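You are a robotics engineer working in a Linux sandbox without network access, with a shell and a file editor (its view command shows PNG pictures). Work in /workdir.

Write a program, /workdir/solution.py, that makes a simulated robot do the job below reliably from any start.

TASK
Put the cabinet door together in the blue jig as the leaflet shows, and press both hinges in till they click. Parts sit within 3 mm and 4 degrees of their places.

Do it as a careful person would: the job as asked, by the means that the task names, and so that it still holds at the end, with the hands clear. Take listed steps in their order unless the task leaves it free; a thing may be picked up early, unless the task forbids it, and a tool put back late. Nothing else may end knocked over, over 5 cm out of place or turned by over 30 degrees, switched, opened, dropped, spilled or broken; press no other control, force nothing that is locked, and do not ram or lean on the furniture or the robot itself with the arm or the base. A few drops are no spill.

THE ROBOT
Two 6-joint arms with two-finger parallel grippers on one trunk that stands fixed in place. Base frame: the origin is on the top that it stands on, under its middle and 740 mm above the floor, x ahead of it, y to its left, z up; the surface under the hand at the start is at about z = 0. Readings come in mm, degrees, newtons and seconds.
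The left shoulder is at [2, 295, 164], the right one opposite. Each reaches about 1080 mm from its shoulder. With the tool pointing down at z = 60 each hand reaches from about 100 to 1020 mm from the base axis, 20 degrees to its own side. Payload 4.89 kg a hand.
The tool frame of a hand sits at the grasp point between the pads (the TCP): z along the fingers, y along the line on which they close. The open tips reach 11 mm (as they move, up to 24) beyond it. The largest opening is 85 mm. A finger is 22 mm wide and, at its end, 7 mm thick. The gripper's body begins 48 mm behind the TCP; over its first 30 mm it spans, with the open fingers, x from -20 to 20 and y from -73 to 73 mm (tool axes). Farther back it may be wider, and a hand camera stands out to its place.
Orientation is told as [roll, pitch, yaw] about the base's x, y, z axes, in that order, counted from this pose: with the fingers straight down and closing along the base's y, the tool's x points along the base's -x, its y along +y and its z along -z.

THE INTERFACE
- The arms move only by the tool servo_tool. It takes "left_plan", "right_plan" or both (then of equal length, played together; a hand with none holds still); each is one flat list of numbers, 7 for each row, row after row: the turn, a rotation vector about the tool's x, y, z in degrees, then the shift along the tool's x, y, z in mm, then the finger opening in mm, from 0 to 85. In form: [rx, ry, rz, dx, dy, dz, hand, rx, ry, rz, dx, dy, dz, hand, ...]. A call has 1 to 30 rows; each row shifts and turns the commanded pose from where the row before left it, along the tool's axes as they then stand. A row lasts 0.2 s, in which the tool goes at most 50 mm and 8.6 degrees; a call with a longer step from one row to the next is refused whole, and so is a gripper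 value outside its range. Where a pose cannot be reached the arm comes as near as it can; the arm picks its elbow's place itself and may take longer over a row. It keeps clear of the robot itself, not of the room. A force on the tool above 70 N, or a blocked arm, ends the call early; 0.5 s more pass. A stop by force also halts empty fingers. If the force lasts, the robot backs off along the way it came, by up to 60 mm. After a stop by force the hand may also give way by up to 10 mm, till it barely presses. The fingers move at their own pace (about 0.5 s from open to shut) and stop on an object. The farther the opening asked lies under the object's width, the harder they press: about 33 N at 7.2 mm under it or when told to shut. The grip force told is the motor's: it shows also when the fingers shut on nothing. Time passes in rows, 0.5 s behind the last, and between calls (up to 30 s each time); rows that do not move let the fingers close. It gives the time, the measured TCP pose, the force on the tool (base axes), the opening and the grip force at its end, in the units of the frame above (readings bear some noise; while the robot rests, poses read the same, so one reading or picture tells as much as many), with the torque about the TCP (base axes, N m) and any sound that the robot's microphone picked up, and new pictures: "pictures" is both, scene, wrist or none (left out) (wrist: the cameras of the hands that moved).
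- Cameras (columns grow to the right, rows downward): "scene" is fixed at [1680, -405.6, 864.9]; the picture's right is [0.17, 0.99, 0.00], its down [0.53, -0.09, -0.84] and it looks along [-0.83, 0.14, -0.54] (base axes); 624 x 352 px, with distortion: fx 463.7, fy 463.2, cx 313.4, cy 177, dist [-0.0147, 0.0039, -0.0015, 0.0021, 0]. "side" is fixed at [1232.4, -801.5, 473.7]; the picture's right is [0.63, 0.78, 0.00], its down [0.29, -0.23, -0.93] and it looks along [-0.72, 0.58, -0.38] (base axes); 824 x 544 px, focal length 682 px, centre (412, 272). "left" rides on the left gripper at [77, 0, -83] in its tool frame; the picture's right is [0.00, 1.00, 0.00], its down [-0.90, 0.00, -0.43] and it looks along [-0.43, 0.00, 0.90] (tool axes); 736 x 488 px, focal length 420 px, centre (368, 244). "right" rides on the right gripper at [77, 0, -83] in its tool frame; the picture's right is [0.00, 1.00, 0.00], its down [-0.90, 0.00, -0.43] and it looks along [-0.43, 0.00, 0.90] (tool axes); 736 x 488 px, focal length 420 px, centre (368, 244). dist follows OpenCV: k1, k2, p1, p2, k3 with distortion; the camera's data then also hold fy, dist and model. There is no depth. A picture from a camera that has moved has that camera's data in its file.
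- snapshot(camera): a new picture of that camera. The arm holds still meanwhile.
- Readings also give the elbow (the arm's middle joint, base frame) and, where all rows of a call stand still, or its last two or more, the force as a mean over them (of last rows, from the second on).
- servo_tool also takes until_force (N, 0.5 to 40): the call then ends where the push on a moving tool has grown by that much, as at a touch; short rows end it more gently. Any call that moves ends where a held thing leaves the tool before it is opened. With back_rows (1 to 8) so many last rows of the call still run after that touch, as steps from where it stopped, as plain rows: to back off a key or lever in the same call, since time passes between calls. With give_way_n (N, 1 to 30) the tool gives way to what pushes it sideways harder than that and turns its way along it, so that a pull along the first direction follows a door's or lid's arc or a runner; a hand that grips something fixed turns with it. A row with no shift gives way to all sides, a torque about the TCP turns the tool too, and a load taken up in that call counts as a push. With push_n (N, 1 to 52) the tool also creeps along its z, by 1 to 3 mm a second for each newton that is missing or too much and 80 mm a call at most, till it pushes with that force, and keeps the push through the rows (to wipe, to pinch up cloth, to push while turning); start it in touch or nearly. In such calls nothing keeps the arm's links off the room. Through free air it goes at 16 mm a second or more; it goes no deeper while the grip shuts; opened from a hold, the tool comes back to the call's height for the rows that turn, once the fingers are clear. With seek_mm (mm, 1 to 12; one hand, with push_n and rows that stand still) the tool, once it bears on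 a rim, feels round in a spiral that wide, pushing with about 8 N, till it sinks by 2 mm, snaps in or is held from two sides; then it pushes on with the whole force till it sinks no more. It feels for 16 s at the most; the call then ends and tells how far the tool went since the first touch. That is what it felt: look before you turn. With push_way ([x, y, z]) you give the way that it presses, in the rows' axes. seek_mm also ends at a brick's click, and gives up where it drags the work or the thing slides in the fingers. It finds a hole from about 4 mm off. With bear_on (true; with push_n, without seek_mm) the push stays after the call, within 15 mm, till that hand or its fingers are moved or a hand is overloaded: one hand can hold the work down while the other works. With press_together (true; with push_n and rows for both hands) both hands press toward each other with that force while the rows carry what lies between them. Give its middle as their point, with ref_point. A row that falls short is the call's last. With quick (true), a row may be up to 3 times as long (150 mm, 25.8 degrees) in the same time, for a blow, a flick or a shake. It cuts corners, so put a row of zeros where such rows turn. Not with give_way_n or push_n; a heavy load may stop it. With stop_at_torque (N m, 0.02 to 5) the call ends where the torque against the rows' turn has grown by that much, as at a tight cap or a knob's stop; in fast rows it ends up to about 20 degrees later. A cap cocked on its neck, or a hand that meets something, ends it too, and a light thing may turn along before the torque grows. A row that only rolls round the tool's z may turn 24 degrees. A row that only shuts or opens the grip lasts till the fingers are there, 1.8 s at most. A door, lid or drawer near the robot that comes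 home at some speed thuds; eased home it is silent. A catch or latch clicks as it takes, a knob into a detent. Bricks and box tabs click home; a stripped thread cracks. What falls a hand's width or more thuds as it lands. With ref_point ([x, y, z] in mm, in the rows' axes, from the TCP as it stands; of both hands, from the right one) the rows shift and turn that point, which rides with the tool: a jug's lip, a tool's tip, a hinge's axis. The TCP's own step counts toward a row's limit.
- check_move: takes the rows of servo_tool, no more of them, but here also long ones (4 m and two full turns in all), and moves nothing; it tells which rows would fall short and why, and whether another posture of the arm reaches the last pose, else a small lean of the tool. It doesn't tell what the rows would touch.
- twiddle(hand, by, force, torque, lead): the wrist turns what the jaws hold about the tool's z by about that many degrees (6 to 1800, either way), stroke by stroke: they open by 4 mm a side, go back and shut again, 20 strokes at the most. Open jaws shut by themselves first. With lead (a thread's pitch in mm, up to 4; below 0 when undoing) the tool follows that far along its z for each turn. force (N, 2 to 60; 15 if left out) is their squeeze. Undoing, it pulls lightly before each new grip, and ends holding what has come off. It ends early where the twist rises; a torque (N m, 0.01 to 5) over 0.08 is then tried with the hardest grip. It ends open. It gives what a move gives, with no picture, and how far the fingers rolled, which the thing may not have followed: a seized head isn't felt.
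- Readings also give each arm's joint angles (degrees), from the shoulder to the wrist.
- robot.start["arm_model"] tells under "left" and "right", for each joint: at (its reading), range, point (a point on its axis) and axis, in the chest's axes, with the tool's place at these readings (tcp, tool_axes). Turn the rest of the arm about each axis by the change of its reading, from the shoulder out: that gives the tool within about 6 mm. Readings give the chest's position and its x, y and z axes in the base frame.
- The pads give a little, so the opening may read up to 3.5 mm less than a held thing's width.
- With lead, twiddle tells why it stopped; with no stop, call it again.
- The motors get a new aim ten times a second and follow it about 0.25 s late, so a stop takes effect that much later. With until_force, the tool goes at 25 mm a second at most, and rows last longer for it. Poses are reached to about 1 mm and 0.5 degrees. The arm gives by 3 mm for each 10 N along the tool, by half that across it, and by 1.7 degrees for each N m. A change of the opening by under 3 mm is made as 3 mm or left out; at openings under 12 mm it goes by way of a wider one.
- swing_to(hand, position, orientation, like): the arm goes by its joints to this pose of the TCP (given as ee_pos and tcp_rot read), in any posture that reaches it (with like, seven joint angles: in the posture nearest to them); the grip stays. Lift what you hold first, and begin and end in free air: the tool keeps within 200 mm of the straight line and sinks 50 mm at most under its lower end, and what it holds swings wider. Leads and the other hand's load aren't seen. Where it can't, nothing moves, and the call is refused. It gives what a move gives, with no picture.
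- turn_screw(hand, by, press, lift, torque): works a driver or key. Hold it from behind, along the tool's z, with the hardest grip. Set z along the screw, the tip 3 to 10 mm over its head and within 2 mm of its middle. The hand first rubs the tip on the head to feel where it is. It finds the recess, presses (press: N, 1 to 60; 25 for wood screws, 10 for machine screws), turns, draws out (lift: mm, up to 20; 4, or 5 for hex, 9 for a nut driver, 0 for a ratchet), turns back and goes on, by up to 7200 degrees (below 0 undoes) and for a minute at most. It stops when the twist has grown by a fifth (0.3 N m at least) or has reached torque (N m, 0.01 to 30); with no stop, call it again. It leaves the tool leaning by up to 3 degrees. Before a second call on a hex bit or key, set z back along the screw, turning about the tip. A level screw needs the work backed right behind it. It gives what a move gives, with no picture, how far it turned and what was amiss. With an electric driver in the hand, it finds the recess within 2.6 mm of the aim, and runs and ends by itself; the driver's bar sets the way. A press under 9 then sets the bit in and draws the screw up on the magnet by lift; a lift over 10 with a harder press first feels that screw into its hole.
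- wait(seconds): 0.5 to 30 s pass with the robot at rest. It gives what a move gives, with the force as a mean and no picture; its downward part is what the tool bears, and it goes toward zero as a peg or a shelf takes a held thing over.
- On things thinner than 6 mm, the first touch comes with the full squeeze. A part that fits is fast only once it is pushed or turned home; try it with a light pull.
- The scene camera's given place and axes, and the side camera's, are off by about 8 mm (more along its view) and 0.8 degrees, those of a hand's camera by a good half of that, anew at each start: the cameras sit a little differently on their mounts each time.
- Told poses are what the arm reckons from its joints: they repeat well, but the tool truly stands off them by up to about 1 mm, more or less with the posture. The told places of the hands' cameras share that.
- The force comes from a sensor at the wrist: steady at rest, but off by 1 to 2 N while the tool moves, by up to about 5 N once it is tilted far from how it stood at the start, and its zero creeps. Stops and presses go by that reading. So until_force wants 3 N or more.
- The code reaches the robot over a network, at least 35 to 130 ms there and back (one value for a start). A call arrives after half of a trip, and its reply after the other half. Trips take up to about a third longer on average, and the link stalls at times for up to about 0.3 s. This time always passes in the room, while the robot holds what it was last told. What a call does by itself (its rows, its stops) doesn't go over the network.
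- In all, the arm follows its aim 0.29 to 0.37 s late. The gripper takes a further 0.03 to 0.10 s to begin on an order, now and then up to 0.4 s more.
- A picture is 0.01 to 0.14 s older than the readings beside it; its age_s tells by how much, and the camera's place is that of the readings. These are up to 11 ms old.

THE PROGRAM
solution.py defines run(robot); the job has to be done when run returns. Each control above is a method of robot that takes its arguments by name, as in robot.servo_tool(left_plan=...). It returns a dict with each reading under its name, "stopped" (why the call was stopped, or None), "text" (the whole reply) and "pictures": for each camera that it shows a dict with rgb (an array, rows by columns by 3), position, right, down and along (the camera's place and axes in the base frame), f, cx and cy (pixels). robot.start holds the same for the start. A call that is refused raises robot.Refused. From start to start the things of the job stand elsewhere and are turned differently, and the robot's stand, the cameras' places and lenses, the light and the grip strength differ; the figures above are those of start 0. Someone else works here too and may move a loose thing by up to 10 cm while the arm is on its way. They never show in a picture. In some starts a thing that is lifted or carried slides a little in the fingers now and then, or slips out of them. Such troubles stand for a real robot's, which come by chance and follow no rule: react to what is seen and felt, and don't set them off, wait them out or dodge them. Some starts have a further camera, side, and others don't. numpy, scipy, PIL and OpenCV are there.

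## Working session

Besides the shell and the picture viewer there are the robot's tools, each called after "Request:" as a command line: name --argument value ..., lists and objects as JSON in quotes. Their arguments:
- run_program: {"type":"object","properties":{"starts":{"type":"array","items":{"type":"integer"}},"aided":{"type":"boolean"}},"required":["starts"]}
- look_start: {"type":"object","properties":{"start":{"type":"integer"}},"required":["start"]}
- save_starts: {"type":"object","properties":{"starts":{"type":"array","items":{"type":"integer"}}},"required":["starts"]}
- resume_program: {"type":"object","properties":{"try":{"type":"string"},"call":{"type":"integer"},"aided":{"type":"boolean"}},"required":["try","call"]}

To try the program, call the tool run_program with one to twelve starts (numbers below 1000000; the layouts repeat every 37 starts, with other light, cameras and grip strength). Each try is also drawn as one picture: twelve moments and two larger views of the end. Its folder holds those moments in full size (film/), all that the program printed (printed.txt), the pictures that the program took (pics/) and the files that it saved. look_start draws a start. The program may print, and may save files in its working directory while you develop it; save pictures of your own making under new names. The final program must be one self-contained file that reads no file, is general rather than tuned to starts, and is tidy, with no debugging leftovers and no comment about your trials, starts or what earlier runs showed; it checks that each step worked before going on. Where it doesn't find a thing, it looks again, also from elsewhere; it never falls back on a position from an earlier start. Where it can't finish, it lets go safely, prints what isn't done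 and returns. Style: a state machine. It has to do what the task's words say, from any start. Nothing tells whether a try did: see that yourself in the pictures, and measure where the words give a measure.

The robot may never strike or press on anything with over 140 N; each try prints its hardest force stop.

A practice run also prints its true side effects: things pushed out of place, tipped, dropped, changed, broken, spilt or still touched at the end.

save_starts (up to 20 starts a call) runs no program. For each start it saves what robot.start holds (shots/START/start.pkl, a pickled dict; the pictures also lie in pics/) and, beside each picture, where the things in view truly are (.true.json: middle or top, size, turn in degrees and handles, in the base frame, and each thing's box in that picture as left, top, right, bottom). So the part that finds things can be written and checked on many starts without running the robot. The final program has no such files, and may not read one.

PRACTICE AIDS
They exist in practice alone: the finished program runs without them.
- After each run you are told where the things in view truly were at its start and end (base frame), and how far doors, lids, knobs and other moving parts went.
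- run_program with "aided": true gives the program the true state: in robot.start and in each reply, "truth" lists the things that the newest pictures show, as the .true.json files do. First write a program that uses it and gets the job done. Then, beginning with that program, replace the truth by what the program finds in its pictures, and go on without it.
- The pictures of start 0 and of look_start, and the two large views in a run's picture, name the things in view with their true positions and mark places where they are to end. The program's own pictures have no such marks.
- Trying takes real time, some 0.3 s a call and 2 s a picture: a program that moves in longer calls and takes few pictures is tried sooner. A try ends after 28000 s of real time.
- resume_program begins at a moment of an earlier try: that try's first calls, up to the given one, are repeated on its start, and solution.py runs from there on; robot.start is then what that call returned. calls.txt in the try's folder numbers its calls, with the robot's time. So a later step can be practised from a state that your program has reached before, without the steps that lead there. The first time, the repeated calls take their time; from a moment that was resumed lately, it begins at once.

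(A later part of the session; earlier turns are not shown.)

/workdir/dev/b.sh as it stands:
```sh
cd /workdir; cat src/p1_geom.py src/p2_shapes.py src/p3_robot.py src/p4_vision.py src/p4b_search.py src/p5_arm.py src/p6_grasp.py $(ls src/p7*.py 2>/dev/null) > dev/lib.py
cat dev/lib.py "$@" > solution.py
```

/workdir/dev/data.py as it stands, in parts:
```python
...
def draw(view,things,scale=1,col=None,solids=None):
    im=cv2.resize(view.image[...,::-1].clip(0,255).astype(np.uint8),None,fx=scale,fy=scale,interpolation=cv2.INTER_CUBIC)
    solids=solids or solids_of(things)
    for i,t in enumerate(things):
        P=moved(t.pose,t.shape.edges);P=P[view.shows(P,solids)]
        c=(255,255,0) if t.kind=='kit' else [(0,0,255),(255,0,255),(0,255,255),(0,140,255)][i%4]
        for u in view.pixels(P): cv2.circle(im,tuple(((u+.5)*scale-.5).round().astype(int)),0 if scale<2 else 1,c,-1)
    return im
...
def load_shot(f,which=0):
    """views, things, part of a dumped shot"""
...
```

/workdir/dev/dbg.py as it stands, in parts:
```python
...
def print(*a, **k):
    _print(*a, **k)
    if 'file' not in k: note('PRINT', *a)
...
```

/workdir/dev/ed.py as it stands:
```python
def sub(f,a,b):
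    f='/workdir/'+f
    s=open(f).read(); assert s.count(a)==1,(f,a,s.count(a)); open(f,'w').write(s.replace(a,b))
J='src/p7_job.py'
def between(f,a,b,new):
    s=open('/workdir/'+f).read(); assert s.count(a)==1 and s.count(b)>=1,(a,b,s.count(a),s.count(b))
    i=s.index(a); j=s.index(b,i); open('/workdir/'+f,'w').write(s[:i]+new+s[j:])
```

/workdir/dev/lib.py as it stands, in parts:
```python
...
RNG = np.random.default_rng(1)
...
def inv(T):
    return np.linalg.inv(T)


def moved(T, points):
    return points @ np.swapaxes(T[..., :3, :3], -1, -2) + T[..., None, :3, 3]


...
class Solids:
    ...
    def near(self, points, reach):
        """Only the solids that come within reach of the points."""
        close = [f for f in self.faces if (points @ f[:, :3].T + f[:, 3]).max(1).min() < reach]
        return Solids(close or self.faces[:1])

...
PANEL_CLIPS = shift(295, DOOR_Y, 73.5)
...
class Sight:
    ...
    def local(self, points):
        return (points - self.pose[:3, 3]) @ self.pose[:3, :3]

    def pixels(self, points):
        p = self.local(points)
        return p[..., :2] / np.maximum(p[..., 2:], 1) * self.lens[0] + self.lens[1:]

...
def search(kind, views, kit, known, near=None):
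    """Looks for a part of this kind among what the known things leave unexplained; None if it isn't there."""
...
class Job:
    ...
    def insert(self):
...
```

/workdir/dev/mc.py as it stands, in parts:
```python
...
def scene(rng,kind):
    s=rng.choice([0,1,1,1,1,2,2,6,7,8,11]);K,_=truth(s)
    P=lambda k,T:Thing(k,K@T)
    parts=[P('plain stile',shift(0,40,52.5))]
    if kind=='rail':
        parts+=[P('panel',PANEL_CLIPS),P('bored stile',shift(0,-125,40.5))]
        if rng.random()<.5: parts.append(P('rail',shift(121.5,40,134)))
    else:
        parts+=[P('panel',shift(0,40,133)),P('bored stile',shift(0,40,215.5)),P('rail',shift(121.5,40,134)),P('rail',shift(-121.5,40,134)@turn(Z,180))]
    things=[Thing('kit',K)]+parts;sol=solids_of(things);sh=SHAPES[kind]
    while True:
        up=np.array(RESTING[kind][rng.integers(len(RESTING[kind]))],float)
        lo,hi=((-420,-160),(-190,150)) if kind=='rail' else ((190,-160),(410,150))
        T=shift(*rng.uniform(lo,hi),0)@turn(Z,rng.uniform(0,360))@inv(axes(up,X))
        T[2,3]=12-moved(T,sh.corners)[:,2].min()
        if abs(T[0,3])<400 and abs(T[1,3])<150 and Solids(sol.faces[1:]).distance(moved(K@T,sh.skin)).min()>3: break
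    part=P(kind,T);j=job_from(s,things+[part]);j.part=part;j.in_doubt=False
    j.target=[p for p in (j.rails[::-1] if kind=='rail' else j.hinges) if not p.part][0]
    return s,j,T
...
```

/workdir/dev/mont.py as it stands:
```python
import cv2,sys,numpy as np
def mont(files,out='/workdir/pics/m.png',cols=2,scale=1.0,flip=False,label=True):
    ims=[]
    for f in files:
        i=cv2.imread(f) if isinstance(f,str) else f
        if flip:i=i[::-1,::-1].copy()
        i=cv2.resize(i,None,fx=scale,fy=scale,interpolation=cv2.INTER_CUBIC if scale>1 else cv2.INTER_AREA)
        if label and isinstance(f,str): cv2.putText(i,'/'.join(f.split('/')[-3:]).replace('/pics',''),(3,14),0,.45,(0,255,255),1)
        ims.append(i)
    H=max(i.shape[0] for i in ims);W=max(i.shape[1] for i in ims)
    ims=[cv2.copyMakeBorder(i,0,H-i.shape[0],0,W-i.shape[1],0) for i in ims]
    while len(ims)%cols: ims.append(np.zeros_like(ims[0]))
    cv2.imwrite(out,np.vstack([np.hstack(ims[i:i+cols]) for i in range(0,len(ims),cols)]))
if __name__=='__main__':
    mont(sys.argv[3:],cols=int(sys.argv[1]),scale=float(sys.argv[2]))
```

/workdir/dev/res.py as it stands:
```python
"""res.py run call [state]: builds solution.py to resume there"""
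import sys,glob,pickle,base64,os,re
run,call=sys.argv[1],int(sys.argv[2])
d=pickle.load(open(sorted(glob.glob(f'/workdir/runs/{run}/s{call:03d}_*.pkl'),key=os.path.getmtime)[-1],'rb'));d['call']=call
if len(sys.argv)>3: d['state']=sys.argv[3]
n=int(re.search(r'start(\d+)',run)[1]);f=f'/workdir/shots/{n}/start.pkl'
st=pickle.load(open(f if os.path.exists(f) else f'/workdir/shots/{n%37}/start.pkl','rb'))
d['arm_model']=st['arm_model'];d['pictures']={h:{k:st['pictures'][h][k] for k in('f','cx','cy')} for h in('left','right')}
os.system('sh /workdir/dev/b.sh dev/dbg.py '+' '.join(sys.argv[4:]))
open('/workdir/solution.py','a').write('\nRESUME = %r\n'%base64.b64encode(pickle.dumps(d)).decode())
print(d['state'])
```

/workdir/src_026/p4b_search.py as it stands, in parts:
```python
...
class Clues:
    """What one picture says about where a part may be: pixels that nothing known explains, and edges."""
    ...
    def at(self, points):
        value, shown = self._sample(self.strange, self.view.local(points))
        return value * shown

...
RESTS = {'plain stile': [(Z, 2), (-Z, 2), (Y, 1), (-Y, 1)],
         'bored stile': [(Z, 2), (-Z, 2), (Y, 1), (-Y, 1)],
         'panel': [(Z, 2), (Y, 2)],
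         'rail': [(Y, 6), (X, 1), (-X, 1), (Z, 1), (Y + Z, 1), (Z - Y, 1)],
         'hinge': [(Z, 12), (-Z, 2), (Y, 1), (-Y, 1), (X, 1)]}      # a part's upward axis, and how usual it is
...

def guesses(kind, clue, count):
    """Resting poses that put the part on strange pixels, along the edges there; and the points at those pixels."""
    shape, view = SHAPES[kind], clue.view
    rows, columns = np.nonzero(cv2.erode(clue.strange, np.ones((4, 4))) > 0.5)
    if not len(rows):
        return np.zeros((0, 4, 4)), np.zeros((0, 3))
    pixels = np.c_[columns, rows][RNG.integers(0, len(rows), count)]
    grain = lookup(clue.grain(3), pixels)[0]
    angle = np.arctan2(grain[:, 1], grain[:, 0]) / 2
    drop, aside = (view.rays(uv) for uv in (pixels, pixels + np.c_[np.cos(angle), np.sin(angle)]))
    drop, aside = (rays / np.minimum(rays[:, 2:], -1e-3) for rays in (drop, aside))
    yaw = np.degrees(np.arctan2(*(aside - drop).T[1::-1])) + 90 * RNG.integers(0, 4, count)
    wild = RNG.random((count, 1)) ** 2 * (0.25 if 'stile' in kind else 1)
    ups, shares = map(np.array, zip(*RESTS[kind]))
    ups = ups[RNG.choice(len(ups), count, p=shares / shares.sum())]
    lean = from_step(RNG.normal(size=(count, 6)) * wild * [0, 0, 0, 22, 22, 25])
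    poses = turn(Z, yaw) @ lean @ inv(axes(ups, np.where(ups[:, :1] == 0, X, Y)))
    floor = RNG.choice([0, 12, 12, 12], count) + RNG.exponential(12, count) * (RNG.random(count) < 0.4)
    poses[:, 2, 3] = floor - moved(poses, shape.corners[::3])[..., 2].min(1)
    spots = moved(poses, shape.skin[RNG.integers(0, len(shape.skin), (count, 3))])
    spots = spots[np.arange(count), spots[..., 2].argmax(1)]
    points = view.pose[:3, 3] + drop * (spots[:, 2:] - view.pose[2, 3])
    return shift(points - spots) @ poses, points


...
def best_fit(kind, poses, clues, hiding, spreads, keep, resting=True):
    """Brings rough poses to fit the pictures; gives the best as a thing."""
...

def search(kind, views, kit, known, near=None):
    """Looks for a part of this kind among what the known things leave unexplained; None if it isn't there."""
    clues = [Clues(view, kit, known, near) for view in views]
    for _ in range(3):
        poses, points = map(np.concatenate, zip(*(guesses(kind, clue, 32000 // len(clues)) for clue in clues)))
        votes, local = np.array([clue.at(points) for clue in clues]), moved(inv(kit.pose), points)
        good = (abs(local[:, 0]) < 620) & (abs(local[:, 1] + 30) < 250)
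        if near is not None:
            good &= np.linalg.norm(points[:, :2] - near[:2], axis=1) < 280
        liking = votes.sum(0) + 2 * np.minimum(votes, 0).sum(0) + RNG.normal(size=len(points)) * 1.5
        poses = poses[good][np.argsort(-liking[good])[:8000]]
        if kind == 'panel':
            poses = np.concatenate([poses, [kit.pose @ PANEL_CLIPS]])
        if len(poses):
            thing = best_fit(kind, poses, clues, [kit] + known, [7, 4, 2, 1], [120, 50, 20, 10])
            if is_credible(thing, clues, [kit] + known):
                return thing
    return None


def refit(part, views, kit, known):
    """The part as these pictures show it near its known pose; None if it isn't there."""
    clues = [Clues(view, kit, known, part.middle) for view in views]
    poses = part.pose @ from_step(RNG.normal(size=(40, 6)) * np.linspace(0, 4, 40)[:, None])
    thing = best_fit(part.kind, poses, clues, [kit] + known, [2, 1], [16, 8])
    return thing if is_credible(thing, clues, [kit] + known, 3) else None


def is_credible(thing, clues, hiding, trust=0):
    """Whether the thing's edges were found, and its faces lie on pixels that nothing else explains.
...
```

```bash
cd /workdir/runs/026_start16 && ls | grep -v "^s[0-9]" | tr '\n' ' '; grep -v hardest log.txt | awk '/STATE press/{f=1} f' | grep -v "^lead\|^thread\|^hop" | cut -c1-220 | head -120
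```

```text
calls.txt d01_survey.jpg d01_survey.pkl d02_locate.jpg d02_locate.pkl d03_survey.jpg d03_survey.pkl d04_locate.jpg d04_locate.pkl d05_locate.jpg d05_locate.pkl d06_there.jpg d06_there.pkl d07_locate.jpg d07_locate.pkl d08_locate.jpg d08_locate.pkl d09_locate.jpg d09_locate.pkl d10_survey.jpg d10_survey.pkl d11_locate.jpg d11_locate.pkl d12_there.jpg d12_there.pkl d13_locate.jpg d13_locate.pkl d14_locate.jpg d14_locate.pkl d15_locate.jpg d15_locate.pkl d16_locate.jpg d16_locate.pkl d17_locate.jpg d17_locate.pkl d18_survey.jpg d18_survey.pkl d19_locate.jpg d19_locate.pkl d20_locate.jpg d20_locate.pkl d21_locate.jpg d21_locate.pkl d22_measure.jpg d22_measure.pkl d23_measure.jpg d23_measure.pkl d24_measure.jpg d24_measure.pkl d25_released.jpg d25_released.pkl d26_locate.jpg d26_locate.pkl d27_measure.jpg d27_measure.pkl d28_measure.jpg d28_measure.pkl d29_released.jpg d29_released.pkl d30_locate.jpg d30_locate.pkl d31_measure.jpg d31_measure.pkl d32_measure.jpg d32_measure.pkl d33_released.jpg d33_released.pkl d34_locate.jpg d34_locate.pkl d35_there.jpg d35_there.pkl d36_measure.jpg d36_measure.pkl d37_measure.jpg d37_measure.pkl d38_released.jpg d38_released.pkl d39_locate.jpg d39_locate.pkl d40_there.jpg d40_there.pkl d41_measure.jpg d41_measure.pkl d42_there.jpg d42_there.pkl d43_measure.jpg d43_measure.pkl d44_measure.jpg d44_measure.pkl d45_released.jpg d45_released.pkl d46_locate.jpg d46_locate.pkl d47_measure.jpg d47_measure.pkl d48_measure.jpg d48_measure.pkl d49_released.jpg d49_released.pkl d50_there.jpg d50_there.pkl d51_survey.jpg d51_survey.pkl d52_locate.jpg d52_locate.pkl d53_measure.jpg d53_measure.pkl d54_measure.jpg d54_measure.pkl d55_released.jpg d55_released.pkl d56_there.jpg d56_there.pkl d57_survey.jpg d57_survey.pkl d58_survey.jpg d58_survey.pkl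 film film.png log.txt pics printed.txt solution.py STATE press 1606.80 631
   # 633 ['heard: thud'] {'heard': 'thud'}
squeeze 24.10 0.1 [-0.1  0.   0.1] 0
squeeze 20.00 0.1 [ 0.3 -0.4  0.1] 0
squeeze 18.90 33.3 [ 0.2 -0.1  0.6] 0
squeeze 18.90 33.4 [ 0.5 -0.2  0.6] 0
again the hinge does not click
STATE press 1638.60 645
squeeze 24.40 0.1 [-0.3 -0.3  0. ] 0
squeeze 19.60 0.1 [ 0.  -0.1 -0.3] 0
squeeze 18.90 33.8 [ 0.2 -0.3  0.1] 0
squeeze 18.90 34.1 [0.4 0.1 0.5] 0
again the hinge does not click
STATE press 1676.40 662
squeeze 24.40 0.0 [-0.1  0.1  0. ] 0
squeeze 19.60 0.0 [-0.4 -0.4  0. ] 0
squeeze 18.90 34.1 [-0.2  0.2  0. ] 0
squeeze 18.90 33.5 [-0.1  0.   0.3] 0
again the hinge does not click
STATE press 1711.40 677
squeeze 23.70 0.0 [-0.1  0.  -0.3] 0
squeeze 19.60 0.2 [-0.6  0.3 -0.1] 0
squeeze 18.90 33.3 [-0.6  0.4 -0.6] 0
squeeze 18.90 33.6 [-0.3  0.5 -0.3] 0
again the hinge does not click
STATE press 1749.30 694
squeeze 24.40 0.1 [ 0.  -0.3 -0.2] 0
squeeze 19.60 0.3 [-0.1 -0.3 -0.1] 0
squeeze 18.90 33.6 [0.2 0.  0. ] 0
squeeze 18.90 33.4 [ 0.3 -0.4  0.1] 0
again the hinge does not click
PRINT press: the hinge does not click
STATE recover 1784.40 709
STATE survey 1789.50 711
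kit [ 499.05 -223.56    1.62   -0.04    0.09  135.06] 0.88 [array([ 2.47, -0.7 , -1.83, -0.07, -0.02,  0.54]), array([-1.1 ,  2.29,  5.84, -0.27, -0.58,  0.21])]
there hinge 0.22 1037.00 1.00 [-0.52 -0.03 -2.99  0.26 -1.44 -1.2 ]
there bored stile 0.90 1595.41 1.00 [-0.   -0.01  0.01  0.    0.01  0.  ]
missing ['a hinge']
   panel [ -0.1  39.9 132.6] x [ 1. -0. -0.] up [-0.  0.  1.] sup 0.00 0 cover 0
   plain stile [-0.1 39.2 53.1] x [ 1. -0.  0.] up [ 0. -0.  1.] sup 0.91 1827 cover 0
   bored stile [  0.7  39.2 215.9] x [ 1. -0. -0.] up [-0.  0.  1.] sup 0.92 2326 cover 0
   rail [122.1  39.5 134.6] x [ 1.  0. -0.] up [-0.  0.  1.] sup 0.93 677 cover 0
   rail [-122.    39.4  134.1] x [-1. -0. -0.] up [-0.  0.  1.] sup 0.68 859 cover 0
   hinge [ 235.1 -109.6   26.9] x [ 0.  1. -0.] up [-0.  0.  1.] sup 0.93 1433 cover 0
   hinge [86.5 11.6 51.4] x [-0.01 -0.93 -0.37] up [-0.37 -0.01 -0.93] sup 0.88 2156 cover 0
STATE choose 1933.70 766
choose hinge [-4.89  4.58  4.54 -4.32] [ 85.   30.5 221.5]
STATE locate 1933.70 766
   hinge [ 235.1 -109.8   25.7] x [-0.  1.  0.] up [0. 0. 1.] sup 0.89 543 cover 0.82
STATE plan 1966.00 770
plan right line_up 2.36 39.80 [20.69  0.   29.06] [ 0.26  0.   -0.97] [0.97 0.   0.26] [ 85.75  29.65 221.84  69.34 -69.34  69.22] [0. 0. 0.]
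STATE take 1966.00 770
there hinge 0.97 238.03 0.98 [-0.09 -0.35  0.98 -0.27 -0.05 -0.1 ]
there hinge 0.96 226.02 0.96 [-0.34 -0.54  1.15 -0.16 -0.11 -0.08]
gripped 15.90 [ 0.2  0.8 -0.9] [ 0.42  0.05 -0.05  0.33 -0.22 -0.04]
STATE carry 1985.40 779
STATE line_up 1990.20 780
jitter [ 0.01  0.01  0.02 -0.03  0.03 -0.01]
measured [ 0.75  0.44  0.46 -0.2  -0.12  0.24] sup 0.89 232 kit 0.67 [0.93 0.71 0.85 0.   0.94] [195   9 167   0 443]
gate [  0.04 -14.09   0.64  -0.17   0.3   -0.03]
jitter [-0.    0.02 -0.    0.08 -0.    0.01]
measured [ 0.1   0.11 -0.16  0.31 -0.01 -0.15] sup 0.86 383 kit 0.79 [0.94 0.   0.84 0.   0.91] [267   0 202   0 444]
gate [ -0.05 -14.12   0.42  -0.17   0.5    0.02]
STATE insert 2025.70 795
steered [  0.16 -16.29   0.05   0.04  -0.32   0.01]
STATE release 2053.60 813
released [-0.75 -1.71 -0.75  0.06 -0.07 -0.26] 0.91
STATE choose 2066.30 819
STATE press 2066.30 819
squeeze 24.10 0.1 [ 0.  -0.3 -0. ] 0
squeeze 20.00 0.1 [ 0.4 -0.3 -0.2] 0
squeeze 18.90 34.2 [ 0.7 -0.3  0.3] 0
squeeze 18.90 33.9 [ 0.3 -0.6  0.3] 0
again the hinge does not click
STATE press 2098.30 833
squeeze 23.70 0.0 [-0.2  0.4 -0.5] 0
squeeze 19.60 0.0 [-0.1  0.  -0.6] 0
squeeze 18.90 33.4 [-0.6  0.2 -0.5] 0
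squeeze 18.90 33.9 [-0.4 -0.4 -0.4] 0
again the hinge does not click
STATE press 2134.40 849
squeeze 23.70 0.4 [-0.2  0.1 -0.2] 0
squeeze 19.60 0.4 [-0.4  0.  -0.2] 0
squeeze 19.20 33.9 [-0.2 -0.3 -0.2] 0
squeeze 19.20 33.7 [-0.3 -0.3 -0.1] 0
again the hinge does not click
STATE press 2168.80 864
squeeze 24.40 0.1 [0.2 0.  0.1] 0
squeeze 20.40 0.0 [-0.2 -0.2  0. ] 0
squeeze 18.90 33.8 [-0.5  0.   0.2] 0
squeeze 18.90 33.6 [-0.1 -0.2 -0.1] 0
again the hinge does not click
STATE press 2205.00 880
squeeze 24.40 0.0 [0.  0.  0.1] 0
squeeze 20.40 0.1 [-0.3 -0.1 -0.5] 0
squeeze 18.90 34.0 [0.1 0.1 0.2] 0
squeeze 18.90 33.8 [-0.4  0.  -0. ] 0
again the hinge does not click
PRINT press: the hinge does not click
STATE recover 2243.90 897
STATE survey 2249.00 899
kit [ 498.99 -223.62    1.5    -0.04    0.09  135.05] 0.87 [array([ 2.47, -0.7 , -1.83, -0.07, -0.02,  0.54]), array([-1.1 ,  2.29,  5.84, -0.27, -0.58,  0.21])]
there hinge 0.28 662.37 1.00 [-1.35 -0.13 -2.16 -0.65 -0.88  0.01]
there bored stile 0.90 1425.48 1.00 [-0.01 -0.01  0.02 -0.    0.   -0.  ]
missing ['a hinge']
missing ['a hinge']
PRINT survey: not found: a hinge
STATE recover 2501.50 973
STATE survey 2501.50 973
kit [ 499.09 -223.64    1.58   -0.04    0.1   135.05] 0.89 [array([ 2.47, -0.7 , -1.83, -0.07, -0.02,  0.54]), array([-1.1 ,  2.29,  5.84, -0.27, -0.58,  0.21])]
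there bored stile 0.92 1860.80 1.00 [-0.   -0.01  0.03  0.    0.01  0.  ]
missing ['a hinge']
missing ['a hinge']
PRINT survey: not found: a hinge
PRINT Not done: a hinge is not in its place.
PRINT Not done: a hinge is not in its place.
```

```bash
cd /workdir && cat src/p4_vision.py
```

```text
# ---------------------------------------------------------------- seeing

class Thing:
    """A shape at a pose.  slack is how far a fit may move it: mm and degrees on its own axes."""

    def __init__(self, kind, T=None, slack=None):
        self.kind, self.pose, self.slack = kind, T, slack
        self.shape = KIT if kind == 'kit' else SHAPES[kind]
        self.support = self.seen = self.merit = 0.0

    @property
    def middle(self):
        return moved(self.pose, self.shape.middle[None])[0]

    @property
    def solids(self):
        return self.shape.solids.at(self.pose)

    @property
    def evidence(self):
        """Edges that were found speak for the pose, those that were missed against it."""
        return (self.support - 0.6) * self.seen

    @contextlib.contextmanager
    def supposed(self, T):
        before, self.pose = self.pose, T
        try:
            yield
        finally:
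            self.pose = before


def solids_of(things, base=None):
    return Solids((base.faces if base else []) + [f for thing in things for f in thing.solids.faces])


class Sight:
    """A camera's place and lens, and what of the robot stands in its way."""

    def __init__(self, T, lens, size, fingers=None, balls=None):
        self.pose, self.lens, self.size = T, np.array(lens, float), np.array(size)
        self.fingers, self.balls = fingers, balls

    def local(self, points):
        return (points - self.pose[:3, 3]) @ self.pose[:3, :3]

    def pixels(self, points):
        p = self.local(points)
        return p[..., :2] / np.maximum(p[..., 2:], 1) * self.lens[0] + self.lens[1:]

    def rays(self, pixels):
        return np.c_[(pixels - self.lens[1:]) / self.lens[0], np.ones(len(pixels))] @ self.pose[:3, :3].T

    def robot_hit(self, rays):
        """Per ray: the share of its length at which it meets the robot."""
        share = np.full(len(rays), np.inf)
        if self.fingers is not None:
            share = self.fingers.hit(np.zeros(3), rays @ self.pose[:3, :3], 1.2)[0]
        if self.balls is not None:
            to, length = self.balls[:, :3] - self.pose[:3, 3], np.linalg.norm(rays, axis=1)
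            along = (rays / length[:, None]).astype(np.float32) @ to.T.astype(np.float32)
            inside = along ** 2 - ((to ** 2).sum(1) - self.balls[:, 3] ** 2).astype(np.float32)
            enter = np.where((inside > 0) & (along > 0), along - np.sqrt(abs(inside)), np.inf)
            share = np.minimum(share, enter.min(1) / length)
        return share

    def shows(self, points, solids):
        uv = self.pixels(points)
        shown = ((uv > 5) & (uv < self.size - 6)).all(1) & (self.local(points)[:, 2] > 25)
        rays = points[shown] - self.pose[:3, 3]
        shown[shown] = (solids.hit(self.pose[:3, 3], rays, -0.12)[0] >= 1) & (self.robot_hit(rays) >= 1)
        return shown

    def lone_edges(self, thing, solids):
        """Which edge points show, and for each of them 1 / the number of edges that run together there."""
        world = moved(thing.pose, thing.shape.edges)
        shown = self.shows(world, solids)
        if shown.sum() < 3:
            return shown, np.ones(shown.sum())
        uv, along = self.edge_terms(thing, shown)[:2]
        world, tangents = world[shown], thing.shape.tangents[shown] @ thing.pose[:3, :3].T
        spacing = thing.shape.step * self.lens[0] / self.local(world)[:, 2]
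        i, j = cKDTree(uv).query_pairs(np.median(spacing) / 2 + 3, output_type='ndarray').T
        apart = uv[j] - uv[i]
        together = ((abs((along[i] * along[j]).sum(1)) > 0.9) & (abs((apart * along[i]).sum(1)) < spacing[i] / 2)
                    & (abs(apart[:, 0] * along[i, 1] - apart[:, 1] * along[i, 0]) < 2.5)
                    & (np.linalg.norm(np.cross(world[j] - world[i], tangents[i]), axis=1) > 0.8))
        return shown, 1 / (1 + np.bincount(np.r_[i[together], j[together]], minlength=len(uv)))

    def edge_terms(self, thing, chosen):
        """For edge points: pixel, direction in the picture, and how the distance across the
        edge changes with a step of the thing and with a step of the camera."""
        points, R = thing.shape.edges[chosen], thing.pose[:3, :3]
        world = moved(thing.pose, points)
        uv, p = self.pixels(world), self.local(world)
        along = (self.pixels(world + 0.1 * thing.shape.tangents[chosen] @ R.T) - uv) * p[:, 2:] / self.lens[0] * 10
        facing = np.clip(np.linalg.norm(along, axis=1) * 2 - 0.3, 0, 1)
        along = unit(along)
        across = np.c_[-along[:, 1], along[:, 0]]
        g = np.c_[across, -(across * p[:, :2]).sum(1) / p[:, 2]] * self.lens[0] / p[:, 2:]
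        h = g @ self.pose[:3, :3].T @ R
        return uv, along, facing, np.c_[h, np.radians(np.cross(points, h))], -np.c_[g, np.radians(np.cross(p, g))]

    def knowledge(self, thing, solids):
        """The information matrix that this sight gives about the thing's pose."""
        shown, lone = self.lone_edges(thing, solids)
        if len(lone) < 3:
            return np.zeros((6, 6))
        _, _, facing, J, _ = self.edge_terms(thing, shown)
        sharp = J.T @ (J * (0.02 * thing.shape.step * facing * lone ** 2)[:, None])
        return sharp @ np.linalg.inv(np.eye(6) + np.diag([0.02] * 3 + [0.005] * 3) @ sharp)


class View(Sight):
    """A picture with its camera's pose."""

    def __init__(self, picture, camera, mount=np.eye(4), fingers=None, balls=None):
        rgb = np.ascontiguousarray(picture['rgb'][..., :3], np.uint8)
        f, cx, cy = picture['f'], picture['cx'] - 0.5, picture['cy'] - 0.5
        if picture.get('dist') is not None:
            lens = np.array([[f, 0, cx], [0, picture.get('fy', f), cy], [0, 0, 1.0]])
            plain = np.array([[f, 0, cx], [0, f, cy], [0, 0, 1.0]])
            rgb = cv2.undistort(rgb, lens, np.array(picture['dist'], float), None, plain)
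        turned = Rotation.from_matrix(np.array([picture[k] for k in ('right', 'down', 'along')]).T)
        self.told, self.camera = pose(turned.as_matrix(), picture['position']), camera
        super().__init__(self.told @ mount, (f, cx, cy), rgb.shape[1::-1], fingers, balls)
        self.wobble = np.zeros(6)
        self.image = cv2.GaussianBlur(rgb.astype(np.float32), (0, 0), 0.7)

    def tints(self):
        """Per pixel: log red over green, log blue over green, log green."""
        log = np.log(cv2.GaussianBlur(self.image, (0, 0), 0.9) + 4)
        return log[..., 0] - log[..., 1], log[..., 2] - log[..., 1], log[..., 1]

    def edge_offsets(self, uv, along, reach):
        """How far across each expected edge the picture's edge lies, and how clear it is."""
        across = np.c_[-along[:, 1], along[:, 0]]
        steps = np.arange(-reach - 1, reach + 1.01, 0.5)
        profile = 0
        for k in (-2, 0, 2):
            at = (uv[:, None] + steps[:, None] * across[:, None] + k * along[:, None]).astype(np.float32)
            profile = profile + cv2.remap(self.image, at[..., 0], at[..., 1], cv2.INTER_CUBIC,
                                          borderMode=cv2.BORDER_REPLICATE) / 3
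        slope = np.linalg.norm(profile[:, 2:] - profile[:, :-2], axis=2)
        before, here, after, steps = slope[:, :-2], slope[:, 1:-1], slope[:, 2:], steps[2:-2]
        peaks = (here > before) & (here >= after) & (here > 3)
        merit = peaks * np.sqrt(here) * np.exp(-0.5 * (steps / (0.6 * reach)) ** 2)
        best = (np.arange(len(uv)), merit.argmax(1))
        bend = np.minimum(before[best] - 2 * here[best] + after[best], -1e-6)
        offset = steps[best[1]] + np.clip(0.25 * (before[best] - after[best]) / bend, -0.5, 0.5)
        return offset, (merit[best] > 0) * np.minimum(here[best] / 14, 1)


WOBBLE = np.array([0.45] * 3 + [0.06] * 3)      # the arm's true pose about its told one
MOUNT_SLACK = np.array([4.0, 4.0, 8.0] + [0.5] * 3)


def align(views, things, reaches, mounts=None, hiding=(), wobble=False):
    """Moves the things that have slack till their edges lie on those in the pictures.

    The other things are landmarks; the hiding ones only stand in the way.  With wobble, each
    camera's pose is fitted too, and with mounts its seat on the hand.  Each thing is told the
    share of its visible edges that were found (support), and how many edges show (seen).
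    """
    loose = [t for t in things if t.slack is not None]
    cameras = list(mounts or ())
    shaky = views if wobble else []
    slack = np.concatenate([t.slack for t in loose] + [MOUNT_SLACK] * len(cameras) + [WOBBLE] * len(shaky))
    blocks = np.arange(len(slack)).reshape(-1, 6)
    origins = [t.pose for t in loose]
    seats = [view.pose @ inv(from_step(view.wobble)) for view in shaky]
    state = np.concatenate([np.zeros(6 * len(loose))] + [to_step(mounts[c]) for c in cameras]
                           + [view.wobble for view in shaky])
    for turn_number, reach in enumerate(reaches):
        if turn_number in (0, len(reaches) // 2, len(reaches) - 1):
            solids = solids_of([*things, *hiding])
            edges = [[view.lone_edges(thing, solids) for thing in things] for view in views]
        normal, pull = np.diag(slack ** -2.0), -state / slack ** 2
        found, visible = np.zeros((2, len(things)))
        for v, view in enumerate(views):
            for i, (thing, (shown, lone)) in enumerate(zip(things, edges[v])):
                if len(lone) < 3:
                    continue
                uv, along, facing, by_thing, by_camera = view.edge_terms(thing, shown)
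                offset, clear = view.edge_offsets(uv, along, reach)
                weight = 0.15 * clear * facing * lone ** 2 / (1 + (offset / (0.3 * reach)) ** 2)
                counts = facing * lone * thing.shape.weights[shown]
                close = abs(offset) < np.maximum(1.2, 0.45 * np.linalg.norm(by_thing[:, :3], axis=1))
                found[i] += counts @ (np.minimum(2 * clear, 1) * close)
                visible[i] += counts.sum()
                terms = [(blocks[len(loose) + len(cameras) + v], by_camera)] if wobble else []
                if view.camera in cameras:
                    terms.append((blocks[len(loose) + cameras.index(view.camera)], by_camera))
                if thing in loose:
                    terms.append((blocks[loose.index(thing)], by_thing))
                if terms:
                    index, J = np.concatenate([t[0] for t in terms]), np.hstack([t[1] for t in terms])
                    normal[np.ix_(index, index)] += J.T @ (J * weight[:, None])
                    pull[index] += J.T @ (weight * offset)
        state = state + np.linalg.solve(normal, pull) * (1.5 if reach > 2 else 1)
        steps = state.reshape(-1, 6)
        for thing, origin, step in zip(loose, origins, steps):
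            thing.pose = origin @ from_step(step)
        for camera, step in zip(cameras, steps[len(loose):]):
            mounts[camera] = from_step(step)
        for view, seat, step in zip(shaky, seats, steps[len(loose) + len(cameras):]):
            view.wobble = step
            view.pose = (view.told @ mounts[view.camera] if view.camera in cameras else seat) @ from_step(step)
    for i, thing in enumerate(things):
        thing.support, thing.seen = found[i] / max(visible[i], 1), visible[i]


def judged(kind, T, views, hiding):
    """A thing at this pose that is told how well the pictures bear it out."""
    thing = Thing(kind, T, np.full(6, 0.1))
    align(views, [thing], [2], hiding=hiding)
    return thing


def lookup(image, uv):
    """The image's values at pixels, and which pixels lie in it."""
    size = np.array(image.shape[1::-1])
    inside = ((uv > 0) & (uv < size - 1)).all(-1)
    at = (np.clip(uv, 0, size - 1) + 0.5).astype(np.int32)
    return image[at[..., 1], at[..., 0]], inside


def climb(poses, merit, spreads, keep, tries=16):
    """Improves the best poses by random steps of shrinking spread; the best comes first."""
    for spread, count in zip(spreads, keep):
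        poses = poses[np.argsort(-merit(poses, spread))[:count]]
        for _ in range(3):
            steps = RNG.normal(size=(len(poses), tries, 6)) * spread * (RNG.random((len(poses), tries, 6)) < 0.6)
            steps[:, 0] = 0
            near = poses[:, None] @ from_step(steps.reshape(-1, 6)).reshape(-1, tries, 4, 4)
            best = merit(near.reshape(-1, 4, 4), spread).reshape(-1, tries).argmax(1)
            poses = near[np.arange(len(poses)), best]
    return poses[np.argsort(-merit(poses, spreads[-1]))]


def spot_kit(views):
    """The kit's rough pose, from the green of the board and the blue of the jig."""
    board = np.array([(x, y, 12) for x in np.linspace(-395, 395, 24) for y in np.linspace(-148, 148, 9)
                      if abs(x) > 185 or y < 0])
    rim = np.array([(x, y, 0) for x in np.linspace(-410, 410, 24) for y in (-182, 182)]
                   + [(x, y, 0) for x in (-432, 432) for y in np.linspace(-160, 160, 12)])
    jig = np.array([(x, y, 24) for x in np.linspace(-165, 165, 10) for y in (18, 70, 122)]
                   + [(s * 155, 60, z) for s in SIDES for z in np.linspace(60, 215, 10)])
    maps = []
    for view in views:
        red, blue, _ = view.tints()
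        is_blue = (blue - red > 0.35) & (blue > 0.08)
        maps.append((((red < -0.05) & (blue < -0.05)).astype(np.float32), is_blue.astype(np.float32)))

    def merit(poses, _=None):
        total = 0
        for points, colour, sign in ((board, 0, 1), (rim, 0, -1), (jig, 1, 1)):
            world = moved(poses, points)
            seen = [lookup(m[colour], view.pixels(world)) for view, m in zip(views, maps)]
            count = sum(inside.sum(1) for _, inside in seen)
            total = total + sign * sum((value * inside).sum(1) for value, inside in seen) / (count + len(points) / 4)
        return total

    grid = box(np.arange(200, 900, 50), np.arange(-600, 600, 50), (0,))
    poses = (shift(grid)[:, None] @ turn(Z, np.arange(0, 360, 15))).reshape(-1, 4, 4)
    flat = np.array([1, 1, 0, 0, 0, 0.25])
    return climb(poses, merit, [25 * flat, 10 * flat, 3 * flat], [30, 8, 3])[0]
```

```bash
cd /workdir/dev && cat > t19.py <<'EOF'
from data import *
V,T,P=load_shot('/workdir/runs/026_start16/d57_survey.pkl')
kit=T[0];K=inv(kit.pose)
for t in T: print(t.kind,(K@t.pose)[:3,3].round(1),(K@t.pose)[2,:3])
print(len(V))
tiles=[]
for target in ((90,-95,27),(85,-9,40)):
  w=moved(kit.pose,np.array([target],float))
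  row=[]
  for v in V:
    u=v.pixels(w)[0];d=v.local(w)[0,2]
    if (u>20).all() and (u<v.size-20).all() and d>0:
        im=draw(v,T[1:]);r=int(70*420/d);x,y=u.astype(int)
        im=cv2.copyMakeBorder(im,r,r,r,r,0)[y:y+2*r,x:x+2*r]
        row.append(cv2.resize(im,(240,240),interpolation=cv2.INTER_CUBIC))
  print(len(row));row=row[:12];row+=[row[0]*0]*(12-len(row));tiles+=[np.hstack(row[:6]),np.hstack(row[6:])]
cv2.imwrite('/tmp/h.jpg',np.vstack(tiles))
EOF
python t19.py
```

```text
kit [ 0.  0. -0.] [ 0. -0.  1.]
panel [ -0.1  39.8 132.7] [-0.  0.  1.]
plain stile [-0.1 38.9 53.1] [ 0. -0.  1.]
bored stile [  0.9  39.  215.8] [-0.  0.  1.]
rail [122.   39.3 134.3] [0. 0. 1.]
rail [-122.    39.2  134. ] [ 0. -0.  1.]
hinge [85.4 11.6 51.5] [-0.37  0.   -0.93]
23
11
13
```

View /tmp/h.jpg

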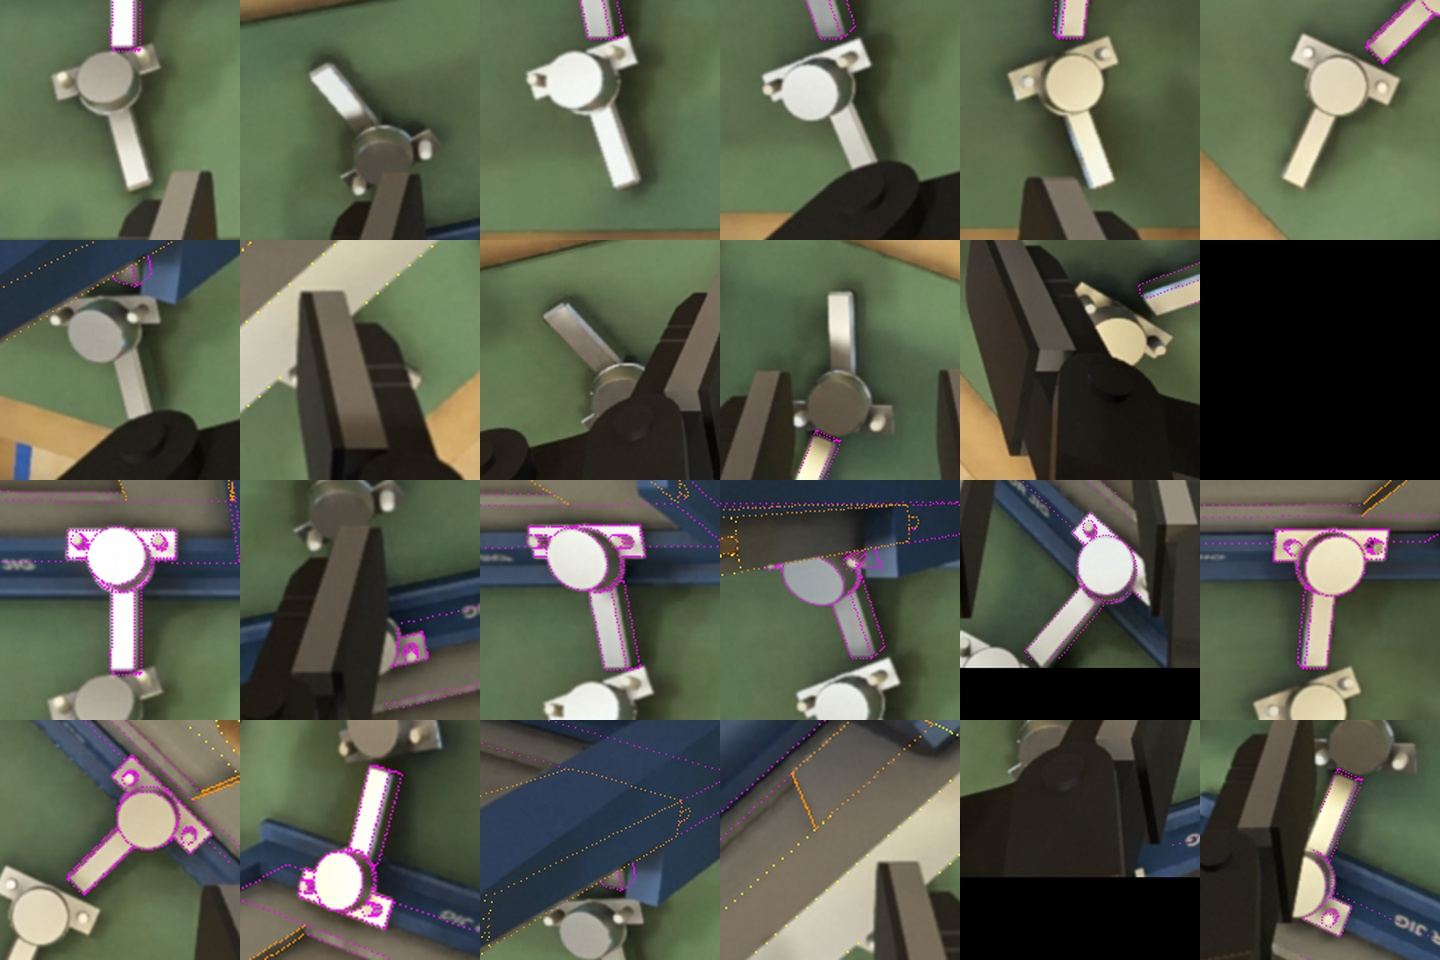

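```bash
cd /workdir/dev && cat > t20.py <<'EOF'
from data import *
V,T,P=load_shot('/workdir/runs/026_start16/d57_survey.pkl')
kit=T[0];K=inv(kit.pose)
oc=S.is_credible
def ic(thing,clues,hiding,trust=0):
    r=oc(thing,clues,hiding,trust);M=K@thing.pose
    print('  cand',M[:3,3].round(1),'x',M[:3,0],'up',M[2,:3],'sup %.2f seen %d cover %.2f merit %.2f'%(thing.support,thing.seen,thing.cover,thing.merit),r);return r
S.is_credible=ic
for n in (11,17,23):
    t=time.time();f=search('hinge',V[:n],kit,T[1:]);print(n,f and 'found',time.time()-t)
EOF
OMP_NUM_THREADS=1 python t20.py
```

```text
  cand [ 81.6 -72.2  25.1] x [ 0.33 -0.89 -0.31] up [-0.31  0.03  0.95] sup 0.55 seen 1495 cover 0.99 merit 1.49 False
  cand [ 81.5 -72.3  25.4] x [ 0.33 -0.89 -0.32] up [-0.32  0.02  0.95] sup 0.55 seen 1500 cover 0.99 merit 1.49 False
  cand [ 81.6 -72.3  25.3] x [ 0.33 -0.89 -0.31] up [-0.31  0.03  0.95] sup 0.55 seen 1496 cover 0.99 merit 1.48 False
11 None 28.828285932540894
  cand [ 81.7 -72.4  25.6] x [ 0.33 -0.89 -0.31] up [-0.31  0.04  0.95] sup 0.52 seen 1776 cover 0.99 merit 1.48 False
  cand [ 81.7 -72.3  25.5] x [ 0.33 -0.89 -0.3 ] up [-0.3   0.03  0.95] sup 0.52 seen 1764 cover 0.99 merit 1.48 False
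  cand [ 81.7 -72.3  25.4] x [ 0.33 -0.89 -0.31] up [-0.31  0.04  0.95] sup 0.52 seen 1765 cover 0.99 merit 1.48 False
17 None 36.797940731048584
  cand [ 81.8 -72.3  25.7] x [ 0.34 -0.89 -0.32] up [-0.32  0.06  0.95] sup 0.52 seen 2087 cover 0.99 merit 1.59 False
  cand [ 81.8 -72.3  25.4] x [ 0.33 -0.89 -0.31] up [-0.31  0.04  0.95] sup 0.53 seen 2077 cover 0.99 merit 1.58 False
  cand [ 81.8 -72.3  25.5] x [ 0.33 -0.89 -0.31] up [-0.31  0.05  0.95] sup 0.53 seen 2081 cover 0.99 merit 1.59 False
23 None 46.62817692756653
```

```bash
cd /workdir/dev && cat >> t20.py <<'EOF'
EOF
sed -i 's/^for n in (11,17,23):/S.RESTS["hinge"]=[(-Z,1)]\nfor n in (11,3,5):/' t20.py && OMP_NUM_THREADS=1 python t20.py; grep -h "^   hinge" /workdir/runs/02[0-6]*/log.txt | awk '{print}' | sed 's/.*up \[\([^]]*\)\].*/\1/' | awk '{printf "%.1f %.1f %.1f\n",$1+0.0001,$2+0.0001,$3}' | sed 's/-0.0/0.0/g' | sort | uniq -c | sort -rn | head -20
```

```text
  cand [ 82.1 -72.8  29.5] x [ 0.34 -0.94 -0.01] up [-0.01 -0.   -1.  ] sup 0.86 seen 1541 cover 0.98 merit 2.26 True
11 found 9.171212434768677
  cand [ 82.2 -73.2  29.9] x [ 0.34 -0.94 -0.02] up [-0.02  0.   -1.  ] sup 0.83 seen 497 cover 0.97 merit 1.08 True
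3 found 3.2164268493652344
  cand [ 82.1 -72.8  29.5] x [ 0.34 -0.94 -0.01] up [-0.01 -0.02 -1.  ] sup 0.83 seen 936 cover 0.97 merit 1.56 True
5 found 5.671596050262451
     75 0.0 0.0 1.0
     43 1.0 0.0 0.0
     22 -0.3 0.0 0.9
     19 -0.3 0.0 1.0
     11 0.1 0.0 1.0
     11 -0.3 0.2 0.9
      9 -0.1 0.3 1.0
      3 -0.3 0.5 0.8
      2 0.1 0.1 1.0
      2 0.0 0.1 1.0
      2 -0.5 0.0 0.9
      2 -0.4 0.1 0.9
      1 -0.4 0.3 0.9
      1 -0.4 0.2 0.9
      1 -0.4 0.0 -0.9
```

```bash
cd /workdir && cat > /tmp/e3.py <<'EOF'
import sys;sys.path.insert(0,'/workdir/dev')
from ed import *
F='src/p4b_search.py'
sub(F,'''def guesses(kind, clue, count):''','''def guesses(kind, rests, clue, count):''')
sub(F,"zip(*RESTS[kind]))","zip(*rests))")
between(F,'def search(','def refit(','''def search(kind, views, kit, known, near=None):
    """Looks for a part of this kind among what the known things leave unexplained; None if it isn't there.

    Unless the first fit is a clear one, each way in which the part can rest is tried by itself.
    """
    clues, found = [Clues(view, kit, known, near) for view in views], []
    for rests in [RESTS[kind]] + [[rest] for rest in RESTS[kind]]:
        poses, points = map(np.concatenate, zip(*(guesses(kind, rests, clue, 32000 // len(clues)) for clue in clues)))
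        votes, local = np.array([clue.at(points) for clue in clues]), moved(inv(kit.pose), points)
        good = (abs(local[:, 0]) < 620) & (abs(local[:, 1] + 30) < 250)
        if near is not None:
            good &= np.linalg.norm(points[:, :2] - near[:2], axis=1) < 280
        liking = votes.sum(0) + 2 * np.minimum(votes, 0).sum(0) + RNG.normal(size=len(points)) * 1.5
        poses = poses[good][np.argsort(-liking[good])[:8000]]
        if kind == 'panel':
            poses = np.concatenate([poses, [kit.pose @ PANEL_CLIPS]])
        if len(poses):
            thing = best_fit(kind, poses, clues, [kit] + known, [7, 4, 2, 1], [120, 50, 20, 10])
            found += [thing] * bool(is_credible(thing, clues, [kit] + known))
            if found and found[-1].support > 0.78:
                break
    return max(found, key=lambda thing: thing.merit, default=None)


''')
EOF
python /tmp/e3.py && sh dev/b.sh dev/dbg.py && cd dev && sed -i '/^S.RESTS/d; s/for n in (11,3,5)/for n in (11,)/' t20.py && OMP_NUM_THREADS=1 python t20.py; sed -e "s/up=np.array(RESTING\[kind\]\[rng.integers(len(RESTING\[kind\]))\],float)/up=np.array([-0.01,0,-1.])/; s/((190,-160),(410,150))/((-130,-160),(410,150))/" mc.py > mch.py; (OMP_NUM_THREADS=1 timeout 400 python mch.py hinge 1 16 > /tmp/a.txt 2>&1 & OMP_NUM_THREADS=1 timeout 400 python mch.py hinge 2 16 > /tmp/b.txt 2>&1; wait); cat /tmp/a.txt /tmp/b.txt; grep -h "^   [a-z]* *[a-z]* \[" /workdir/runs/026*/log.txt | awk '{k=$1; for(i=1;i<=NF;i++) if($i=="sup" && $(i+2)>60) print k, int($(i+1)*20)/20}' | sort | uniq -c
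```

```text
  cand [ 81.6 -72.2  25.1] x [ 0.33 -0.89 -0.31] up [-0.31  0.03  0.95] sup 0.55 seen 1495 cover 0.99 merit 1.49 False
  cand [ 81.7 -72.1  25. ] x [ 0.33 -0.89 -0.31] up [-0.31  0.03  0.95] sup 0.55 seen 1495 cover 0.99 merit 1.48 False
  cand [ 82.1 -72.8  29.5] x [ 0.34 -0.94 -0.01] up [-0.01 -0.   -1.  ] sup 0.85 seen 1544 cover 0.98 merit 2.25 True
11 found 28.029717683792114
0 2 [ 38. -29.] yaw  -62 take ('right', 'line_up', 1.3, array([0., 0., 0.])) 0s
1 2 [291. 108.] yaw   -8 take ('right', 'hand_over', 2.0, array([0., 0., 0.])) 11s
2 6 [  50. -103.] yaw   60 take ('left', 'hand_over', 2.8, array([0., 0., 0.])) 11s
3 1 [298.  66.] yaw  142 take ('left', 'hand_over', 2.9, array([0., 0., 0.])) 12s
4 2 [329. 126.] yaw -173 take ('right', 'hand_over', 2.2, array([0., 0., 0.])) 12s
5 8 [366. 110.] yaw  139 take ('right', 'hand_over', 0.4, array([0., 0., 0.])) 12s
6 6 [364.  90.] yaw  -39 take ('left', 'hand_over', -1.2, array([0., 0., 0.])) 13s
7 7 [259.  93.] yaw  179 take ('left', 'hand_over', 1.0, array([0., 0., 0.])) 12s
8 0 [167. 144.] yaw   63 drag [] 16s
9 1 [143. -46.] yaw  155 take ('left', 'hand_over', 2.3, array([-8.,  0.,  0.])) 21s
10 1 [-31. -56.] yaw  130 take ('left', 'hand_over', 0.8, array([0., 0., 0.])) 11s
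11 8 [ -98. -109.] yaw -176 take ('right', 'line_up', 0.9, array([0., 0., 0.])) 0s
12 8 [ 134. -149.] yaw   77 take ('right', 'hand_over', -0.3, array([0., 0., 0.])) 12s
13 1 [  45. -140.] yaw   14 take ('left', 'hand_over', -1.1, array([0., 0., 0.])) 11s
14 8 [  14. -127.] yaw  -48 take ('right', 'line_up', 0.9, array([0., 0., 0.])) 0s
15 1 [299.  65.] yaw -122 take ('left', 'hand_over', 0.5, array([0., 0., 0.])) 12s
0 8 [-100.  -75.] yaw -123 take ('left', 'hand_over', 1.4, array([0., 0., 0.])) 19s
1 1 [268. 147.] yaw -102 take ('left', 'hand_over', 0.8, array([0., 0., 0.])) 12s
2 2 [ 131. -121.] yaw  158 take ('right', 'hand_over', 1.4, array([0., 0., 0.])) 11s
3 11 [119. -61.] yaw  -45 take ('right', 'line_up', 0.9, array([0., 0., 0.])) 0s
4 8 [135. -46.] yaw  150 take ('left', 'hand_over', 1.6, array([-8.,  0.,  0.])) 23s
5 7 [398. -96.] yaw  -52 take ('left', 'hand_over', -1.8, array([0., 0., 0.])) 12s
6 1 [ 50. -36.] yaw  -30 take ('right', 'line_up', 0.3, array([0., 0., 0.])) 0s
7 6 [279. 121.] yaw  129 take ('left', 'hand_over', 2.3, array([0., 0., 0.])) 13s
8 2 [-78. -99.] yaw  -28 take ('right', 'line_up', 0.9, array([0., 0., 0.])) 0s
9 11 [ 89. -80.] yaw  -76 take ('right', 'line_up', 0.9, array([0., 0., 0.])) 0s
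10 7 [-116.  -34.] yaw  -35 take ('left', 'hand_over', 0.6, array([0., 0., 0.])) 9s
11 2 [-14. -61.] yaw   20 take ('left', 'hand_over', 2.9, array([0., 0., 0.])) 12s
12 2 [-126.  -16.] yaw  -65 take ('right', 'line_up', 1.3, array([0., 0., 0.])) 1s
13 7 [397. -22.] yaw -114 take ('left', 'hand_over', 0.7, array([0., 0., 0.])) 11s
14 8 [-122. -150.] yaw   40 take ('right', 'hand_over', -2.4, array([0., 0., 0.])) 12s
15 11 [  94. -108.] yaw  114 take ('left', 'hand_over', 2.6, array([0., 0., 0.])) 9s
      1 bored 0.7
      2 bored 0.75
      2 bored 0.8
      7 bored 0.85
     15 bored 0.9
     19 bored 0.95
      5 hinge 0.75
     12 hinge 0.8
     34 hinge 0.85
     36 hinge 0.9
      4 panel 0.65
      5 panel 0.75
      1 panel 0.8
      2 panel 0.85
      7 panel 0.9
     12 panel 0.95
      1 plain 0.65
      3 plain 0.75
      1 plain 0.8
      5 plain 0.85
     12 plain 0.9
     34 plain 0.95
      3 rail 0.6
      4 rail 0.65
      7 rail 0.7
     10 rail 0.75
      7 rail 0.8
     16 rail 0.85
     34 rail 0.9
     12 rail 0.95
```

```bash
cd /workdir && python dev/res.py 026_start16 899 survey
```

```text
survey
```

Request:
resume_program --try "026_start16" --call 899

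```text
start 16: the program ran to its end; ended at 2666 s after 171 calls; force stops 0; side effects: door hinge1 was dropped, not set down; door hinge2 was dropped, not set down; picture: runs/027_start16/film.png
truly, at the start (base frame, mm): plain stile middle [540.0, -182.0, 41.0], turned 135.0 degrees; tenoned rail middle [610.0, -329.0, 73.0], turned 133.0 degrees; tenoned rail middle [741.0, -345.0, 36.0], turned -36.0 degrees; door panel middle [262.0, -42.0, 74.0], turned 135.0 degrees; bored stile middle [587.0, -134.0, 41.0], turned -45.0 degrees; press-in hinge middle [394.0, 5.0, 29.0], turned -45.0 degrees; press-in hinge middle [200.0, -63.0, 24.0], turned -134.0 degrees; door leaflet middle [550.0, -674.0, 133.0], turned 131.0 degrees; door jig middle [449.0, -272.0, 119.0], turned 135.0 degrees; door kit board middle [499.0, -223.0, 17.0], turned 135.0 degrees; carton leaflet middle [261.0, -722.0, 133.0], turned -45.0 degrees
truly, at the end (base frame, mm): plain stile middle [470.0, -251.0, 53.0], turned 135.0 degrees; tenoned rail middle [557.0, -337.0, 134.0], turned 135.0 degrees; tenoned rail middle [384.0, -164.0, 134.0], turned -45.0 degrees; door panel middle [472.0, -252.0, 132.0], turned 135.0 degrees; bored stile middle [471.0, -251.0, 215.0], turned -45.0 degrees; press-in hinge middle [540.0, -302.0, 244.0], turned -45.0 degrees; press-in hinge middle [420.0, -182.0, 244.0], turned -45.0 degrees; door jig middle [449.0, -272.0, 119.0], turned 135.0 degrees; door leaflet middle [550.0, -674.0, 133.0], turned 131.0 degrees
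```

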